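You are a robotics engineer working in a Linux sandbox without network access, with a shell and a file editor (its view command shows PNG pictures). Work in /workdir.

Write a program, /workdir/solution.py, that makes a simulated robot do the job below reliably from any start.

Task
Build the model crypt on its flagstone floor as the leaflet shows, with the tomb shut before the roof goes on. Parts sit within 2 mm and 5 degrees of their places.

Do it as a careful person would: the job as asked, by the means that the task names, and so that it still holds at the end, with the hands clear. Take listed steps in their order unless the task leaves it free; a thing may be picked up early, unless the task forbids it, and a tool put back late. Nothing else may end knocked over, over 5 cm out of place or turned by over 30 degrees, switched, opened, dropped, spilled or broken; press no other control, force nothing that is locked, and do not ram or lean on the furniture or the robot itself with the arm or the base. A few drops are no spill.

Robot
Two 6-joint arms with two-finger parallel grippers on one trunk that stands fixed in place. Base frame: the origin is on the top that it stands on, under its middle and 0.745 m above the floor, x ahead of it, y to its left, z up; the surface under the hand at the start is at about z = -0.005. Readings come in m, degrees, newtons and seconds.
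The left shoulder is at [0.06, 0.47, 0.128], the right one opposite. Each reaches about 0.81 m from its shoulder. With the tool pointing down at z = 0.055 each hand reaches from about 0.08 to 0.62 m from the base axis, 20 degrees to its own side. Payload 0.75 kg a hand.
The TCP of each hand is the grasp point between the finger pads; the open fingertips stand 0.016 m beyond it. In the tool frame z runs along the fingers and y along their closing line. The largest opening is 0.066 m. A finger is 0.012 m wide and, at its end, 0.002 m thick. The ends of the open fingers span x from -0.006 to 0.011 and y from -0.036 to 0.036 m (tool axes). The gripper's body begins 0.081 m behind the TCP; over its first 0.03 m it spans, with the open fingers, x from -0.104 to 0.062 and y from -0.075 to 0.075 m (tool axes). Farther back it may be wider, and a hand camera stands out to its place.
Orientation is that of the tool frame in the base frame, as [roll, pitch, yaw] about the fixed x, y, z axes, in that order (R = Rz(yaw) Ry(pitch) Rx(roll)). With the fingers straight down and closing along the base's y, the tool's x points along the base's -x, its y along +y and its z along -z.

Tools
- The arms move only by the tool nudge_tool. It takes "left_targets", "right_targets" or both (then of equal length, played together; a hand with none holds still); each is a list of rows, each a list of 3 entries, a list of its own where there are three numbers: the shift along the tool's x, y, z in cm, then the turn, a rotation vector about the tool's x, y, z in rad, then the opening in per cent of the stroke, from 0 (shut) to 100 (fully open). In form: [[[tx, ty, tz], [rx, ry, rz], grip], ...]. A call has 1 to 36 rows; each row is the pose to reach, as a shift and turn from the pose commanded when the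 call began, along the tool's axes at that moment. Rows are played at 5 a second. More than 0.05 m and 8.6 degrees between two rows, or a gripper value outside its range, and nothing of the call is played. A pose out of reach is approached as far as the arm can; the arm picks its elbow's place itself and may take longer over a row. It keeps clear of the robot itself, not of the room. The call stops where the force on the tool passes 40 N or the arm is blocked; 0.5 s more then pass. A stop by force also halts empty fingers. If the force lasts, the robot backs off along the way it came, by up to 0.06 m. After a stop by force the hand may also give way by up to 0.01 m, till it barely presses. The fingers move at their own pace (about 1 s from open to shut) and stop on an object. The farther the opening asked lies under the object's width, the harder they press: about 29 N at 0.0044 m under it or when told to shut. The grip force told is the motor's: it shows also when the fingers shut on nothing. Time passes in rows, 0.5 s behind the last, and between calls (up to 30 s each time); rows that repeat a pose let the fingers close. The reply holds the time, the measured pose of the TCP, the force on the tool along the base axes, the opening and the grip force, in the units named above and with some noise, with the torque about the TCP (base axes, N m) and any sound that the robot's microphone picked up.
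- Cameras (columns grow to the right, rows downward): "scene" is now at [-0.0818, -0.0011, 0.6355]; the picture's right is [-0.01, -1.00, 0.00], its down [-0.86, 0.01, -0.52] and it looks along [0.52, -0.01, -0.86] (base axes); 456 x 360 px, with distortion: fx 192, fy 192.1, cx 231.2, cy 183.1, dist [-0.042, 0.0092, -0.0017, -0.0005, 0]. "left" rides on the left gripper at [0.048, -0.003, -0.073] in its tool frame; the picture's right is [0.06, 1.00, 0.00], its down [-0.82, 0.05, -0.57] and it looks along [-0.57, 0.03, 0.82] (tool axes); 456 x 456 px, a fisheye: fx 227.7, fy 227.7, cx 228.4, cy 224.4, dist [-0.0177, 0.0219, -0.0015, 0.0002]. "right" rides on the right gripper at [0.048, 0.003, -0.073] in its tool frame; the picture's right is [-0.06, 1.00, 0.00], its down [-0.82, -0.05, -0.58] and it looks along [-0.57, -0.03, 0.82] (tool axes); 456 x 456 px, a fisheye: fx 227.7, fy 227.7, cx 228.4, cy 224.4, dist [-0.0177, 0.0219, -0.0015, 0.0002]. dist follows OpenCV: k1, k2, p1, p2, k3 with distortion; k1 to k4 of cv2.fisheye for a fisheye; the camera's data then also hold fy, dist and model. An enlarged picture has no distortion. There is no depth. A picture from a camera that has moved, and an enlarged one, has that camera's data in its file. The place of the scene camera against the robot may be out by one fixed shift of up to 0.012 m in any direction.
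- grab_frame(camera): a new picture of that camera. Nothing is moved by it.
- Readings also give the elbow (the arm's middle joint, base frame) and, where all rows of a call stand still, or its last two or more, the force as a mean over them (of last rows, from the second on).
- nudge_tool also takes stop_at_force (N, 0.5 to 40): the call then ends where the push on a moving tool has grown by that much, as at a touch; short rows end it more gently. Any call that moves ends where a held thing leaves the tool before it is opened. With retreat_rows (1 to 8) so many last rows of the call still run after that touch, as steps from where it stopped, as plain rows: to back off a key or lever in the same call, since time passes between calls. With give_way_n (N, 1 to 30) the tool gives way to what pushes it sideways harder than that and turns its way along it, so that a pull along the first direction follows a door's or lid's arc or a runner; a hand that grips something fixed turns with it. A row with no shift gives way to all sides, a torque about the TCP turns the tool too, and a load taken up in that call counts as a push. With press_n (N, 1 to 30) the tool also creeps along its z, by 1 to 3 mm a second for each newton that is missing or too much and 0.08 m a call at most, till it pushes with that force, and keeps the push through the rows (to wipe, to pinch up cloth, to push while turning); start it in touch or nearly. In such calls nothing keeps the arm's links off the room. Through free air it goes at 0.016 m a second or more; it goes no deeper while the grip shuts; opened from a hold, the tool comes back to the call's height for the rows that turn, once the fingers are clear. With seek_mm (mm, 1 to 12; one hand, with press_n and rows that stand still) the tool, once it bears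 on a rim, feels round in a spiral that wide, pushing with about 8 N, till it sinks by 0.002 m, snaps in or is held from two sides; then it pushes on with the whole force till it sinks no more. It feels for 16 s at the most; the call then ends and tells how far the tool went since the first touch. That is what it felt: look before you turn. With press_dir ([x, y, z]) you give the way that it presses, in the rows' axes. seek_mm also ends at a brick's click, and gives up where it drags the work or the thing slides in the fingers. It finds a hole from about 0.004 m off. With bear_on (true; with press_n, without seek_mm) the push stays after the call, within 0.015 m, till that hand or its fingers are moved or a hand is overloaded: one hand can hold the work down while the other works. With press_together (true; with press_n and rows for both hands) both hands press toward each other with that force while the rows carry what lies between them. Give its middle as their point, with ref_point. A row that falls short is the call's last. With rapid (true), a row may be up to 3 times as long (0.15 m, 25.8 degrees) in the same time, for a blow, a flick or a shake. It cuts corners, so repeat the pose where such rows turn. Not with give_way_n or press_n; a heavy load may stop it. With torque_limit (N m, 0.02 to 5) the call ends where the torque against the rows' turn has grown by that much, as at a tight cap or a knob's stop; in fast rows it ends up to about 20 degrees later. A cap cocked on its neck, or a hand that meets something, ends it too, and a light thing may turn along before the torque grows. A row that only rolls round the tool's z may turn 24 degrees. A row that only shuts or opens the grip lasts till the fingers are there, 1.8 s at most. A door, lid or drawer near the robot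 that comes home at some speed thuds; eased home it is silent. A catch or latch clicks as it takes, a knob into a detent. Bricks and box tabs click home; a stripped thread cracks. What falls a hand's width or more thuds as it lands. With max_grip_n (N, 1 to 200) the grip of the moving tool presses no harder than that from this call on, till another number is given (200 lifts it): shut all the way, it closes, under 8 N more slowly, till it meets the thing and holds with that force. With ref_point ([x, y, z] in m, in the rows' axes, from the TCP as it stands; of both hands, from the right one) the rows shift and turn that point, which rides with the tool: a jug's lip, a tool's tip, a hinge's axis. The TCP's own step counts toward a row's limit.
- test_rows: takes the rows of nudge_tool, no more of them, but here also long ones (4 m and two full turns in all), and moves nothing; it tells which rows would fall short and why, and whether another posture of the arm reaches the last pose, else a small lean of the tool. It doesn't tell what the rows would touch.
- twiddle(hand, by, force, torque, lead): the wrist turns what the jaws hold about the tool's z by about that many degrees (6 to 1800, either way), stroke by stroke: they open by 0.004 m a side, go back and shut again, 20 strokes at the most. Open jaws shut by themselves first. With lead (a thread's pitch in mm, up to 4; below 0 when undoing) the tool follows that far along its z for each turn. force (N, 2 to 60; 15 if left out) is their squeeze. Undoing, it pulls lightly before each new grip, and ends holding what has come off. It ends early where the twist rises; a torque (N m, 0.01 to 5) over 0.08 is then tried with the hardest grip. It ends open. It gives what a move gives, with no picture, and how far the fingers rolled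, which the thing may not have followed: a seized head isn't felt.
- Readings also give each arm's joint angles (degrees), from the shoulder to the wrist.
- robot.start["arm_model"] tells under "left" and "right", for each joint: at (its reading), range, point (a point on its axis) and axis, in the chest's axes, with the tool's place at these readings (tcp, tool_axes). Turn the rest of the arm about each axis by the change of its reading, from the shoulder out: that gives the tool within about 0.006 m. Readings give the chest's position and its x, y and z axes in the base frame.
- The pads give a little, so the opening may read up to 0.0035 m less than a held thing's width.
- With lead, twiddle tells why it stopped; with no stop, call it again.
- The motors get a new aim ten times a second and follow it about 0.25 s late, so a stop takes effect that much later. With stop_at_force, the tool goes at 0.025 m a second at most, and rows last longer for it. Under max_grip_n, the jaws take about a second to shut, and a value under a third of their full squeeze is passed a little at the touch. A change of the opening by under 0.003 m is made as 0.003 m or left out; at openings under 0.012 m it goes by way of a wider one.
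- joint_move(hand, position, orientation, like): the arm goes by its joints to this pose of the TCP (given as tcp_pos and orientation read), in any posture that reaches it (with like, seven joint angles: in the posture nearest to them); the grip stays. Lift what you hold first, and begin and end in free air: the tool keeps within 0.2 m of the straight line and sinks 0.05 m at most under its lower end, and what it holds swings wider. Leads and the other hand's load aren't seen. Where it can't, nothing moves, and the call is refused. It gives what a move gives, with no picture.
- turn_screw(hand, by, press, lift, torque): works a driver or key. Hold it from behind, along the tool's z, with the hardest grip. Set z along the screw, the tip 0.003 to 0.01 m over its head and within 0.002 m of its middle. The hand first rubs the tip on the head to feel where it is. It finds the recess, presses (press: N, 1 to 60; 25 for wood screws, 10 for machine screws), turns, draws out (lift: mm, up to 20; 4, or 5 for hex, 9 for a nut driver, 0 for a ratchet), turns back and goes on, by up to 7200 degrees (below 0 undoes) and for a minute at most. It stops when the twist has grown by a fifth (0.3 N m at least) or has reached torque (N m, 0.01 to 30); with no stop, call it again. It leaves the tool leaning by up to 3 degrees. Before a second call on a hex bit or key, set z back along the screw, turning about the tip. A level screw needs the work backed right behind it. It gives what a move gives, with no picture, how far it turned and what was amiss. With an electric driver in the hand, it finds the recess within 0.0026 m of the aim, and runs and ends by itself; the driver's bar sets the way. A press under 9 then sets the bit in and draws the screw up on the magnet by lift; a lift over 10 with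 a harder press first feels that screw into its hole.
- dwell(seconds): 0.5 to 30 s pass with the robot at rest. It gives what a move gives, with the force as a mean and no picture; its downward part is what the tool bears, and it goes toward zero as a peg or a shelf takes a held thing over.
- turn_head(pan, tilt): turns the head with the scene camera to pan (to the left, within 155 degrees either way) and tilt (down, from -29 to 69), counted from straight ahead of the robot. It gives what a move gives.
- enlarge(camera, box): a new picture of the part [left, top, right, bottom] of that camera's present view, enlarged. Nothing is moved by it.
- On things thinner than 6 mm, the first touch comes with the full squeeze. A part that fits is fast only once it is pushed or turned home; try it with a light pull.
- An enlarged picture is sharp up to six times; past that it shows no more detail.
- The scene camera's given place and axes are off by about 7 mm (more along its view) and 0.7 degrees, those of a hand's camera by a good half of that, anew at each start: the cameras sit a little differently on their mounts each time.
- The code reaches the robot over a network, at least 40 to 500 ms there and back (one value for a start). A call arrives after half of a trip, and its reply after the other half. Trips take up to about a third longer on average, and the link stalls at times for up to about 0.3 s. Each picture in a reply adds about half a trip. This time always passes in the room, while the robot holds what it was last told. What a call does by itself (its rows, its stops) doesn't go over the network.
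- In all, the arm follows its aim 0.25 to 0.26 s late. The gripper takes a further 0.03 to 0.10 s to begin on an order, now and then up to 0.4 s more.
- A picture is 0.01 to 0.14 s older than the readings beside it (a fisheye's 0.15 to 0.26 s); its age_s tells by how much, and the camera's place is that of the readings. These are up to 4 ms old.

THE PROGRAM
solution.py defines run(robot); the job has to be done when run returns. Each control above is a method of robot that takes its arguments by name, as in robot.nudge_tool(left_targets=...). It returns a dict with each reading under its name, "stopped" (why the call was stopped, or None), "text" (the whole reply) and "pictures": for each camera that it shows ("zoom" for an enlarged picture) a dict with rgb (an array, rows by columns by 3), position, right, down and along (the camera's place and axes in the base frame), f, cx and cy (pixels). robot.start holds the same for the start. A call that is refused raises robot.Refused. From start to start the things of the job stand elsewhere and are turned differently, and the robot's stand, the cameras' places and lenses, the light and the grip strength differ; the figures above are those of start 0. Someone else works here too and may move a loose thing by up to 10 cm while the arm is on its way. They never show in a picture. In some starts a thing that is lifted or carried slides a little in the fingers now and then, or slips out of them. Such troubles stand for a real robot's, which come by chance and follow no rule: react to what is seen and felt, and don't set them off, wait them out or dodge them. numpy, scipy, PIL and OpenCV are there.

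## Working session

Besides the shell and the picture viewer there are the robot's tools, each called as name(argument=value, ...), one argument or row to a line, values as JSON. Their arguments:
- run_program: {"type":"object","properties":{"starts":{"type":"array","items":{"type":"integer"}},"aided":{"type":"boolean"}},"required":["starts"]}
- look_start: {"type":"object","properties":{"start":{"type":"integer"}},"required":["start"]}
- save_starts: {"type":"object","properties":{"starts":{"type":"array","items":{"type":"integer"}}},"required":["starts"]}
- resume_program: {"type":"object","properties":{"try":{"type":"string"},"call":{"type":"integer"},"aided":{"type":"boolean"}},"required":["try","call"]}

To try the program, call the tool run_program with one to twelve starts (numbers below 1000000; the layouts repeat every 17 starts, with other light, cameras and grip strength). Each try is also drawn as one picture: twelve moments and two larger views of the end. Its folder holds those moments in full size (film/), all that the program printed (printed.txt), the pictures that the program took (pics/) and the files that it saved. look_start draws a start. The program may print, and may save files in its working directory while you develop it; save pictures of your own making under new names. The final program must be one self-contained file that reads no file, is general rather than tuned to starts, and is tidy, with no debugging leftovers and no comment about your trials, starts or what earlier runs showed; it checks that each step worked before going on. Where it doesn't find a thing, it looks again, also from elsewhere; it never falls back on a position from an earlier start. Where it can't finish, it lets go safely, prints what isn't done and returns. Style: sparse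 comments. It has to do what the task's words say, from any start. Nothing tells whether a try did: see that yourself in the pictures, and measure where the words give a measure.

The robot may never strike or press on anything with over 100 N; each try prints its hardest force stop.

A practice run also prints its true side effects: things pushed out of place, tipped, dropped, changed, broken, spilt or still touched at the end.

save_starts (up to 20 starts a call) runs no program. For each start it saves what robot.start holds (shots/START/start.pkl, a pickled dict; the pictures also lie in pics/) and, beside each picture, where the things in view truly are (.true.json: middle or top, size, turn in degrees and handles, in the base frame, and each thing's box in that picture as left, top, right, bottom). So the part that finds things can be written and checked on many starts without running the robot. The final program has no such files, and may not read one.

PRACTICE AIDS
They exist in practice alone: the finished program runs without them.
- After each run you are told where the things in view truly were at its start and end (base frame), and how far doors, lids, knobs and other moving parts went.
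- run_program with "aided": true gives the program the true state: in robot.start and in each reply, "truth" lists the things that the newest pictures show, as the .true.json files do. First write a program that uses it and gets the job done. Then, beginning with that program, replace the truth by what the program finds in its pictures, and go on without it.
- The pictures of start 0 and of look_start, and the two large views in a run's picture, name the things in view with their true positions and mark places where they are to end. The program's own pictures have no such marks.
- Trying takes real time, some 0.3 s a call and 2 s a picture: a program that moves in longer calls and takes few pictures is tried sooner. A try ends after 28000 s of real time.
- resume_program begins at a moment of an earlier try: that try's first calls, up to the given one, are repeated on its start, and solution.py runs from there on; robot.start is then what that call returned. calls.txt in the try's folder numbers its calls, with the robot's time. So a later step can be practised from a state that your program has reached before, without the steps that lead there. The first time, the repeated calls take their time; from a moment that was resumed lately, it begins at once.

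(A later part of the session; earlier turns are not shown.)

```bash
cd /workdir; wc -l src/*.py; ls runs | tail -5
```

```text
   133 src/a_geom.py
    58 src/b_view.py
   162 src/c_shape.py
   144 src/d_parts.py
   109 src/d_parts2.py
   168 src/e_fit.py
   347 src/f_survey.py
   222 src/g_arm.py
   216 src/h_plan.py
   476 src/i_build.py
    39 src/z_dev.py
  2074 total
014_start103
015_start102
015_start103
016_start102
017_start102
```

```bash
cd /workdir; cat src/i_build.py
```

```text
# ---------------------------------------------------------------- the job

def ball(centre, radius):
    return centre + radius * unit(np.array(list(itertools.product((-1, 0, 1), repeat=3)), float))


def home(arm):
    return pose((0.39, SHOULDER[arm.side][1], 0.22), ry(math.pi))


def best(fits, lead=0.0):
    """The best of the fits, the first being given a lead."""
    return max(fits, key=lambda fit: fit.score + lead * (fit is fits[0]))


def misfit(thing, T, ideal):
    """How far the thing at T is from the ideal pose: sideways and upward in mm, and in degrees."""
    ideal = thing.kind.nearest(ideal, T)
    shift = (apply(T, thing.shape.middle) - apply(ideal, thing.shape.middle)) / MM
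    turn = delta(ideal, T)[3:] * (1, 1, thing.kind.fold != ROUND)
    return np.array([norm(shift[:2]), abs(shift[2]), norm(turn) / DEG])


class Builder:
    def __init__(self, robot):
        self.robot, self.bench = robot, Bench()
        self.arms = [Arm(robot, side) for side in SHOULDER]
        self.lens, self.overview, self.inspected = None, None, True

    # getting about

    def move(self, arm, T, opening=None):
        for other in self.arms:
            if other is not arm:
                self.park(other)
        arm.travel(route(arm, T, Terrain(self.bench, [arm.held])), opening=opening)
        arm.bias = np.zeros(6)

    def park(self, arm):
        if norm(arm.T[:3, 3] - home(arm)[:3, 3]) > 0.04:
            arm.travel(route(arm, home(arm), Terrain(self.bench, [arm.held])))
        if arm.held:
            arm.held.T = arm.T @ arm.hold

    def look_at(self, arm, target, radius, distance, swing=0, tilt=20, roll=0):
        """Looks at the target with the hand's camera, tilted as near to tilt as the arm allows."""
        out = target - SHOULDER[arm.side]
        tilts = sorted(range(-40, 61, 5), key=lambda t: abs(t - tilt))
        turns = [rz(math.atan2(out[1], out[0]) + swing * DEG) @ ry((180 - t) * DEG) @ rz(roll * DEG) for t in tilts]
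        poses = np.array([pose(target - R @ (arm.eye[:3, 3] + distance * unit((-0.3, 0, 0.95))), R) for R in turns])
        q = arm.joints(poses)
        room = np.minimum(q - LIMITS[0] - (0, 0, 20 * DEG, 0, 0, 0), LIMITS[1] - q).min(1)
        slack = Terrain(self.bench).slack(poses, STROKE, (0, 5, 5, 0))
        self.move(arm, poses[np.argmax(np.minimum(room, 0.05) + 20 * np.minimum(slack, 0.01))], STROKE)
        return arm.look(ball(target, radius))

    # finding

    def survey(self):
        """Looks over the whole bench with the scene camera."""
        for arm in self.arms:
            self.park(arm)
        if self.lens is None:
            self.robot.turn_head(pan=0, tilt=58)
            self.robot.dwell(seconds=0.5)
            self.lens = self.robot.grab_frame(camera="scene")["pictures"]["scene"]
        pts = np.mgrid[-0.01:0.65:0.02, -0.6:0.61:0.02, 0:1].reshape(3, -1).T
        uv = pixels(self.lens, View(self.lens).T, pts[np.abs(pts[:, 1]) < 0.36 + pts[:, 0]])
        stride = np.array(self.lens["rgb"].shape[1::-1]) / 6.6
        middles = uv.min(0) + (np.unique((uv - uv.min(0)) // stride, axis=0) + 0.5) * stride
        view = View(stitch([enlarge(self.robot, "scene", self.lens, middle, 1 / 5.8) for middle in middles]))
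        view.T = self.bench.fix @ view.T
        self.overview = Overview(view)
        if self.bench.things:
            self.bench.recheck(self.overview)
        else:
            self.bench.set_up(self.overview)
        self.bench.look_for_missing(self.overview)
        note('survey', keep('survey', view, self, None), {k.name: self.bench.missing(k) for k in PARTS + (WALL_RACK, PILLAR_RACK) if self.bench.missing(k)}, [(t.name, round(float(t.score), 2)) for t in self.bench.things if 0 < t.score < .45 and not t.goal])  #dev

    def hunt(self, swing):
        """Looks for missing parts with the hands' cameras, first near where one was lost."""
        spots = [(x, y, MAT) for x in (0.14, 0.31, 0.48) for y in (-0.38, -0.19, 0, 0.19, 0.38) if x > 0.2 or 0 < abs(y) < 0.3]
        spots.append(apply(self.bench.floor.T, (0.02, 0, 0)))
        for spot in sorted(np.array(spots), key=lambda p: norm(p - self.bench.lost_at)):
            if not any(map(self.bench.missing, PARTS)):
                return
            arm = self.arms[int(spot[1] < swing / 200)]
            view = self.look_at(arm, spot, 0.14, 0.29, swing, 10)
            self.bench.look_for_missing(Overview(view, self.overview, [(finger_shape(arm.width), arm.T)]))
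            note('hunt', spot / MM, keep('hunt', view, self, arm), {k.name: self.bench.missing(k) for k in PARTS if self.bench.missing(k)}, self.bench.things[-1].score)  #dev

    def calibrate(self, arm):
        """Learns where the hand truly is by looking at the floor from several sides."""
        floor, rng = self.bench.floor.T, np.random.default_rng(0)
        shape = self.bench.crypt()
        tiles = [pose((i * 19.6 * MM, j * 19.4 * MM, 0)) for i, j in itertools.product((-1, 0, 1), repeat=2)]
        for angles in ((0, 20, 0), (-15, 30, 70), (10, 30, 150), (15, 30, -70), (0, 45, -10),
                       (0, 10, 40), (-10, 35, -40), (20, 25, 20)):
            view = self.look_at(arm, floor[:3, 3], 0.13, 0.25 if arm.sightings else 0.28, *angles)
            sights, L = [(view, self.cover(arm, *self.bench.built))], compact(arm.uncertainty(floor[:3, 3]))
            starts = [moved(floor, 0.7 * L @ rng.normal(size=6)) for _ in range(30 if len(arm.sightings) < 2 else 6)]
            fit = best([Fit(shape, T, L / 2, sights) for T in [floor] + starts])
            fit = best([Fit(shape, fit.T @ tile, spread(5, 2), sights, False) for tile in tiles])
            note('cal', arm.side, fit.score, delta(floor, fit.T) / U)  #dev
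            if fit.score > 0.42:
                arm.learn(view, fit.T, floor, fit.L)
            if arm.calibrated:
                return arm.find_tips()
        raise Trouble("the %s hand does not see the floor" % arm.side)

    # measuring

    def cover(self, arm, *subjects):
        if arm.held:
            arm.held.T = arm.T @ arm.hold
        return self.bench.cover(*subjects) + [(finger_shape(arm.width), arm.T, 0.7 * MM)]

    def sight(self, arm, view, thing, T, L):
        """Fits the thing near T; L is the spread about its middle."""
        L = carried(L, -T[:3, :3] @ thing.shape.middle)
        return Fit(thing.shape, T, L, [(view, self.cover(arm, thing))], even=True)

    def identify(self, arm, view, thing):
        """Measures a loose part afresh, which may lean or lie the other way round."""
        kind, flat = thing.kind, spread((3.5, 3.5, 1.5), (0.3, 0.3, 3))
        level = kind.levelled(thing.T)
        fit = best([self.sight(arm, view, thing, shifted(level, d), flat) for d in [0 * EX] + list(MM * np.array(circle(5, 0, n=4)))])
        fit = best([self.sight(arm, view, thing, kind.levelled(fit.T) @ twin, flat) for twin in kind.twins(fit.T)], 0.01)
        starts = [fit.T, thing.T]
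        first = fit.score  #dev
        if fit.score < 0.48 or np.abs(thing.T[2, :3]).max() < 0.99:
            axes = rz(math.atan2(*thing.T[1::-1, 2]) if abs(thing.T[2, 2]) < 0.99 else yaw_of(thing.T)).T[:2]
            starts += [kind.turned(thing.T, axis * angle * DEG) for axis in axes for angle in (-28, -14, 14, 28)]
        leaning = best([self.sight(arm, view, thing, T, spread(4, 6)) for T in starts])
        if leaning.score > fit.score + 0.06:
            fit = best([self.sight(arm, view, thing, leaning.T @ twin, spread(1.5, 3)) for twin in kind.twins(leaning.T)], 0.01)
        note('identify', thing.name, first, leaning.score, fit.share, delta(thing.T, fit.T) / U, keep('identify', view, self, arm, thing, fit.T))  #dev
        if fit.score < 0.34 or fit.share < 0.2:
            self.bench.mistakes.append(thing)
            raise Trouble("the %s is not where it was" % thing.name)
        thing.T = fit.T

    def check_neighbours(self, arm, view, thing):
        for other in self.bench.things:
            if other is not thing and not other.goal and other.kind not in (FLOOR, LEAFLET):
                if other.shape.distance(apply(inv(other.T), [thing.middle]))[0] < 0.05:
                    fit = self.sight(arm, view, other, other.T, spread(2.5, 1.5))
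                    if fit.score > 0.42 and fit.share > 0.25:
                        other.T = fit.T

    def check_crypt(self, arm, view):
        """Measures where the floor stands with all that is built on it."""
        floor, shape, sights = self.bench.floor.T, self.bench.crypt(), [(view, self.cover(arm, *self.bench.built))]
        fit = Fit(shape, floor, compact(np.c_[spread(1, 0.3), arm.uncertainty(floor[:3, 3])]), sights)
        if fit.score < 0.45:
            fit = best([fit, Fit(shape, floor, spread((4, 4, 2), (0.4, 0.4, 2)), sights)], 0.05)
        note('  crypt', fit.score, fit.n, delta(floor, fit.T) / U)  #dev
        if fit.n > 60:
            if fit.score < 0.3:
                raise Trouble("the floor is not where it was")
            self.bench.move_floor(fit.T)

    def check_hold(self, arm, view):
        """Measures how the part sits in the fingers."""
        def near(T, shift, turn):
            L = carried(spread((shift, 0.6, shift), (1.2, turn, 1.2), arm.T[:3, :3]), T[:3, 3] - pinch[:3, 3])
            return Fit(thing.shape, T, L, [(view, self.cover(arm, thing))], even=True)

        thing, T, pinch = arm.held, arm.T @ arm.hold, arm.T @ pose(TIP - 4 * MM * EZ)
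        fit = best([near(T, 1, 1.5), near(T, 1, 6), near(T, 4, 6)], 0.015)
        if fit.score < 0.42:
            slides = [pinch @ pose(EZ * z * MM, ry(a * DEG)) @ inv(pinch) for a in range(-75, 76, 15) for z in (0, 7)]
            fit = best([fit] + [near(slide @ T, 4, 6) for slide in slides], 0.05)
        note('  hold', fit.score, delta(arm.hold, inv(arm.T) @ fit.T) / U, keep('hold', view, self, arm, thing, fit.T))  #dev
        if fit.score < 0.28 or arm.width < 4 * MM:
            raise Trouble("the %s sits badly in the fingers" % thing.name)
        thing.T, arm.hold = fit.T, inv(arm.T) @ fit.T

    def check_seated(self, arm, view, thing):
        """Tells whether a part sits in its place, or None if it is hidden."""
        ideal = thing.kind.nearest(self.bench.floor.T @ thing.goal.T, thing.T)
        snug = self.sight(arm, view, thing, ideal, spread((0.7, 0.7, 0.25), (0.5, 0.5, 2)))
        fit = best([snug, self.sight(arm, view, thing, thing.T, spread(2, 3.5))], 0.06)
        off = misfit(thing, fit.T, ideal)
        note('  seated', thing.name, snug.score, fit.score, snug.share, off)  #dev
        if snug.share < 0.2:
            return None
        if fit.score > 0.3:
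            thing.T = fit.T
        return bool(fit.score > 0.24 and np.all(off < np.array((1.6, 1.8, 4)) * (1 if thing.tries < 3 else 1.25)))

    def inspect(self):
        """Looks over the crypt, from more sides where there is doubt, and takes misplaced parts for loose again."""
        centre, parts = apply(self.bench.floor.T, (0, 0, 0.04)), self.bench.built[1:]
        near, far = sorted(self.arms, key=lambda a: norm(a.T[:3, 3] - centre))
        verdicts = {thing: [] for thing in parts}
        for arm, swing in ((near, 0), (near, 25), (far, 0)):
            view = self.look_at(arm, centre, 0.115, 0.21, swing, 20 + swing / 2)
            self.check_crypt(arm, view)
            for thing in parts:
                verdicts[thing].append(self.check_seated(arm, view, thing))
            parts = [t for t in parts if verdicts[t].count(False) >= max(verdicts[t].count(True), 1)]
            note('INSPECT', [t.name for t in parts], keep('inspect', view, self, arm))  #dev
            if not parts:
                break
        roofed = any(t.kind is ROOF and t not in parts for t in self.bench.built)
        for thing in parts:
            if not (roofed and np.all(thing.goal.T[:3, 3] < (0.01, 1, 0.05))):
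                print("The %s is out of its place." % thing.name)
                thing.goal = None
        self.inspected = True

    # handling

    def hover(self, arm, T, pts, within):
        """Brings the tool down onto T through free air, again until the points that ride with it land true."""
        for tries in range(7):
            aim = moved(T, arm.bias)
            above = shifted(aim, EZ * 2.5 * MM)
            arm.follow(arm.line(arm.T, above) + arm.line(above, aim), pace=0.006)
            miss = apply(arm.T, pts) - apply(T, pts)
            arm.bias -= delta(T, arm.T) * (0.3, 0.3, 0.5, 0.3, 0.3, 0.3)
            if norm(miss * (1, 1, 0.3)).max() < within * (1 + 0.12 * tries):
                break
        note('  hover', tries + 1, miss.mean(0) / MM, arm.bias / U)  #dev

    def lower(self, arm, T, bottom, give=4 * MM):
        """Sinks toward the height bottom over the tool pose T until the part bears; returns the height reached."""
        height = level = arm.T[2, 3] - T[2, 3]
        while level > bottom and height - level < give:
            level = max(min(level - 2 * MM, height - 8 * MM), bottom)
            arm.follow(arm.line(arm.T, moved(shifted(T, EZ * level), arm.bias)), pace=0.004)
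            height = arm.T[2, 3] - T[2, 3]
            note('  lower', level / MM, delta(T, arm.T) / U)  #dev
        return height

    def pick(self, leg):
        """Takes hold of the part; returns False if a close look calls for another plan."""
        arm, thing, widths = leg.arm, leg.thing, np.array([leg.width])
        thing.T = leg.start
        planned = thing.T @ leg.G
        planned_tier = Terrain(self.bench, [thing]).tiers(planned[None], widths)[0]
        rise = np.clip(0.012 - Terrain(self.bench).slack(planned[None], STROKE, (0, 3, 3, 0))[0], 0.04, 0.1)
        self.move(arm, shifted(planned, EZ * rise), STROKE)
        view = arm.look(ball(thing.middle, thing.shape.radius + 0.015))
        self.identify(arm, view, thing)
        self.check_neighbours(arm, view, thing)
        T = thing.T @ leg.G
        tier, change = Terrain(self.bench, [thing]).tiers(T[None], widths)[0], delta(planned, T)
        if tier > max(planned_tier, 1) or norm(change[3:]) > 10 * DEG or not np.isfinite(strain(arm, T[None])[0]):
            return False
        above = shifted(T, EZ * (arm.T[2, 3] - T[2, 3] - 5 * MM))
        clear = apply(thing.T, thing.shape.vertices)[:, 2].max() - apply(T, TIP)[2] + 3 * MM
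        near = shifted(T, EZ * (clear + 4 * MM)) if tier else T
        arm.travel(arm.line(arm.T, above) + arm.line(above, near), pace=0.012, wait=2,
                   opening=min(leg.width + 2 * TIERS[tier][0], STROKE))
        if tier:
            self.hover(arm, shifted(T, EZ * clear), TIP[None], 1.1 * MM)
            arm.follow(arm.line(arm.T, moved(T, arm.bias)), pace=0.006)
        view = arm.look(ball(thing.middle, thing.shape.radius))
        fit = self.sight(arm, view, thing, thing.T, spread(1, (0.3, 0.3, 0.8)))
        note('  down', tier, fit.score, delta(thing.T, fit.T) / U, delta(T, arm.T) / U)  #dev
        if fit.score < 0.28:
            raise Trouble("the %s is not between the fingers" % thing.name)
        if norm((fit.T @ leg.G - arm.T)[:3, 3]) > 1.8 * MM:
            self.hover(arm, fit.T @ leg.G, TIP[None], 1.4 * MM)
        error = delta(pose(TIP), inv(arm.T) @ fit.T @ leg.G @ pose(TIP))
        arm.grip(0, 4)
        note('  grip', arm.width / MM, error / U)  #dev
        if not -4.5 * MM < arm.width - leg.width < 1.5 * MM:
            arm.grip(min(max(arm.width, leg.width) + 6 * MM, STROKE))
            raise Trouble("the fingers did not close on the " + thing.name)
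        arm.held, arm.hold = thing, moved(pose(TIP), error * (1, 0, 1, 0, 1, 0)) @ pose(-TIP) @ inv(leg.G)
        return True

    def look_below(self, arm, end):
        shape = arm.held.shape
        view = arm.look(np.r_[apply(arm.T @ arm.hold, shape.vertices), ball(end[:3, 3], shape.radius + 0.025)])
        self.check_hold(arm, view)
        return view

    def guided(self, goal, thing):
        """The goal's pose, shifted and turned toward the parts that take the thing."""
        floor = self.bench.floor.T
        ideal = thing.kind.nearest(floor @ goal.T, thing.T)
        meant, found = [], []
        for host in (t for t in self.bench.things if t.goal in goal.hosts):
            place = host.kind.nearest(floor @ host.goal.T, host.T)
            pts = [(0, 0, 0.056)] if host.kind is PILLAR else apply(inv(place), ball(ideal[:3, 3], 0.02))
            meant += list(apply(place, pts))
            found += list(apply(host.T, pts))
        if not meant:
            return ideal
        a, b = meant - np.mean(meant, 0), found - np.mean(found, 0)
        turn = np.cross(a, b)[:, 2].sum() / (np.sum(a[:, :2] ** 2) + 1e-9)
        return moved(ideal, 0.7 * np.r_[(np.mean(found, 0) - np.mean(meant, 0))[:2], 0, 0, 0, turn])

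    def take_aim(self, arm, goal, hosts=()):
        """The tool pose that seats the held part, and how far above their seat the part's corners are."""
        thing = arm.held
        view = self.look_below(arm, self.bench.floor.T @ goal.T)
        self.check_crypt(arm, view)
        for host in self.bench.built:
            if host.goal in hosts and self.check_seated(arm, view, host) is False and not self.inspected:
                raise Trouble("the %s may be out of its place" % host.name)
        end = self.guided(goal, thing)
        T = end @ inv(arm.hold)
        if Terrain(self.bench, [thing]).slack(T[None], arm.width + MM, (0, 0, 0, 0))[0] < -3 * MM:
            raise Trouble("the %s slid too far in the fingers" % thing.name)
        return T, (apply(thing.T, thing.shape.vertices) - apply(end, thing.shape.vertices))[:, 2]

    def seat(self, arm, goal):
        """Pushes on as long as the part sinks, and tells whether it got home."""
        last, stalls = np.inf, 0
        while True:
            T, heights = self.take_aim(arm, goal)
            top = heights.max()
            note('  seat', top / MM, heights.mean() / MM, delta(T, arm.T) / U)  #dev
            if heights.mean() < 1.3 * MM and top < 2.5 * MM:
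                self.lower(arm, T, -3.5 * MM)
                return True
            inside = top < goal.entry - 5 * MM
            stalls, last = stalls + (top > last - MM), min(top, last)
            if top > goal.entry - 1.2 * MM or stalls > 2 * inside:
                return False
            self.lower(arm, T, max(top - (30 if inside else 7) * MM, -5 * MM), (4 + 3 * stalls) * MM)

    def insert(self, arm, goal, end):
        thing = arm.held
        self.move(arm, shifted(end @ inv(arm.hold), EZ * (goal.entry + 0.012)))
        foot = thing.shape.vertices[thing.shape.vertices[:, 2] < thing.shape.low[2] + MM]
        inward = unit((SHOULDER[arm.side] - end[:3, 3]) * (1, 1, 0))
        for attempt in range(12):
            T, _ = self.take_aim(arm, goal, goal.hosts)
            around = rz(2.4 * attempt) @ EX * 0.7 * MM * math.sqrt(max(attempt - 1, 0))
            self.hover(arm, shifted(T, around + EZ * (goal.entry + 2 * MM)), apply(arm.hold, foot), 0.85 * MM)
            self.inspected = False
            # In one quick stroke the part is in before the arm can stray; a pressed arm gives way outward.
            stroke = MM * inward + EZ * (T[2, 3] + goal.entry - 6.5 * MM - arm.T[2, 3])
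            arm.follow([arm.joints(moved(shifted(arm.T, stroke), arm.bias))])
            if self.seat(arm, goal):
                note('INSERTED', thing.name, attempt + 1)  #dev
                return
            arm.rise(T[2, 3] + goal.entry + 8 * MM - arm.T[2, 3], 0.004)
        raise Trouble("the %s does not go in" % thing.name)

    def release(self, arm):
        thing, T = arm.held, arm.T
        thing.T = T @ arm.hold
        tier = Terrain(self.bench, [thing]).tiers(shifted(T, 2 * MM * EZ)[None], np.array([arm.width + MM]))[0]
        arm.follow([arm.q], rest=0)
        arm.held = None
        arm.grip(min(arm.width + MM + 2 * TIERS[min(tier, 2)][0], STROKE), 3)
        arm.rise(0.045)

    def set_down(self, arm, T, rise):
        """Lowers the part onto the bench, which it should meet at the tool pose T."""
        end = T @ arm.hold
        self.move(arm, shifted(T, rise * EZ))
        with contextlib.suppress(Trouble):
            self.look_below(arm, end)
        T = end @ inv(arm.hold)
        if self.lower(arm, T, 8 * MM) < 12 * MM:
            self.lower(arm, T, -5 * MM, 2.5 * MM)
        self.release(arm)

    def carry_out(self, leg):
        arm, thing = leg.arm, leg.thing
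        note('LEG', arm.side, thing.name, 'to', leg.goal and leg.goal.T[:3, 3] / MM, leg.cost, np.arccos(-np.array([(X @ leg.G)[2, 2] for X in (leg.start, leg.end)]).clip(-1, 1)) / DEG)  #dev
        if not self.pick(leg):
            return
        mishap(self, leg)  #dev
        if not leg.goal:
            return self.set_down(arm, leg.end @ inv(arm.hold), 0.015)
        self.insert(arm, leg.goal, leg.end)
        thing.goal, thing.tries = leg.goal, thing.tries + 1
        self.release(arm)
        view = arm.look(ball(thing.middle, thing.shape.radius + 0.025))
        self.check_crypt(arm, view)
        seated = self.check_seated(arm, view, thing)
        keep('seated', view, self, arm, thing, thing.T)  #dev
        if not seated:
            self.inspect()

    # recovering

    def withdraw(self, arm):
        """Gets the hand off the work, and finds out whether it still holds its part."""
        if arm.reply["stopped"]:
            arm.back_off()
        elif arm.held and arm.T[2, 3] < 0.15:
            arm.rise(0.15 - arm.T[2, 3], 0.006)
        if arm.held:
            arm.grip(0, 5)
            arm.held.goal, arm.held.T = None, arm.T @ arm.hold
            if arm.width < 4 * MM:
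                print("The %s slipped out." % arm.held.name)
                self.bench.forget(arm.held)
                arm.held, self.inspected = None, False

    def put_away(self, arm):
        """Puts what the hand holds down in a free place."""
        terrain = Terrain(self.bench, [arm.held])
        places = stopovers(arm.held.kind, [arm], terrain)
        tools = np.concatenate([place.poses for place in places]) @ inv(arm.hold)
        cost = strain(arm, tools) + 4 * tools[:, 2, 2] + 4.0 ** terrain.tiers(tools, np.full(len(tools), arm.width))
        cost += np.repeat([place.extra for place in places], arm.held.kind.fold)
        self.set_down(arm, tools[cost.argmin()], 0.03)

    def take_stock(self, setbacks):
        for arm in self.arms:
            self.withdraw(arm)
        self.survey()
        for arm in self.arms:
            if arm.held:
                self.put_away(arm)
        for arm in self.arms[::-1]:
            if setbacks % 5 == 4:
                arm.unlearn()
            if not arm.calibrated:
                self.calibrate(arm)
        self.hunt((0, 25, -25)[setbacks // 2 % 3])
        if not self.inspected:
            self.inspect()

    # the whole

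    def open_goals(self):
        done = [t.goal for t in self.bench.things]
        return [goal for goal in GOALS if goal not in done]

    def advance(self, setbacks):
        """Makes one move of the leaflet's first unfinished step."""
        todo = self.open_goals()
        if not self.inspected and (not todo or todo[0].name == "roof"):
            return self.inspect()
        goals = [goal for step in STEPS for goal in step if todo[0] in step and goal in todo]
        self.carry_out(next_leg(self.bench, self.arms, goals, max(setbacks - 1, 0)))

    def build(self):
        fewest, setbacks, idle, upset = len(GOALS), 0, 0, True
        while idle < 20 and (self.open_goals() or not self.inspected):
            idle += 1
            try:
                if upset:
                    self.take_stock(setbacks)
                    upset = False
                checkpoint(self)  #dev
                self.advance(setbacks)
            except (Trouble, self.robot.Refused) as trouble:
                print("Looking again:", trouble)
                setbacks, upset = setbacks + 1, True
            if len(self.open_goals()) < fewest:
                fewest, setbacks, idle = len(self.open_goals()), 0, 0

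    def finish(self):
        for arm in 2 * self.arms:
            with contextlib.suppress(Trouble, self.robot.Refused):
                self.withdraw(arm)
                if arm.held:
                    self.put_away(arm)
                self.park(arm)


def run(robot):
    builder = Builder(robot)
    builder = resumed(builder, robot)  #dev
    try:
        builder.build()
    finally:
        builder.finish()
    left = builder.open_goals()
    print("Not done: " + ", ".join(goal.name for goal in left) if left else "The crypt is built.")
```

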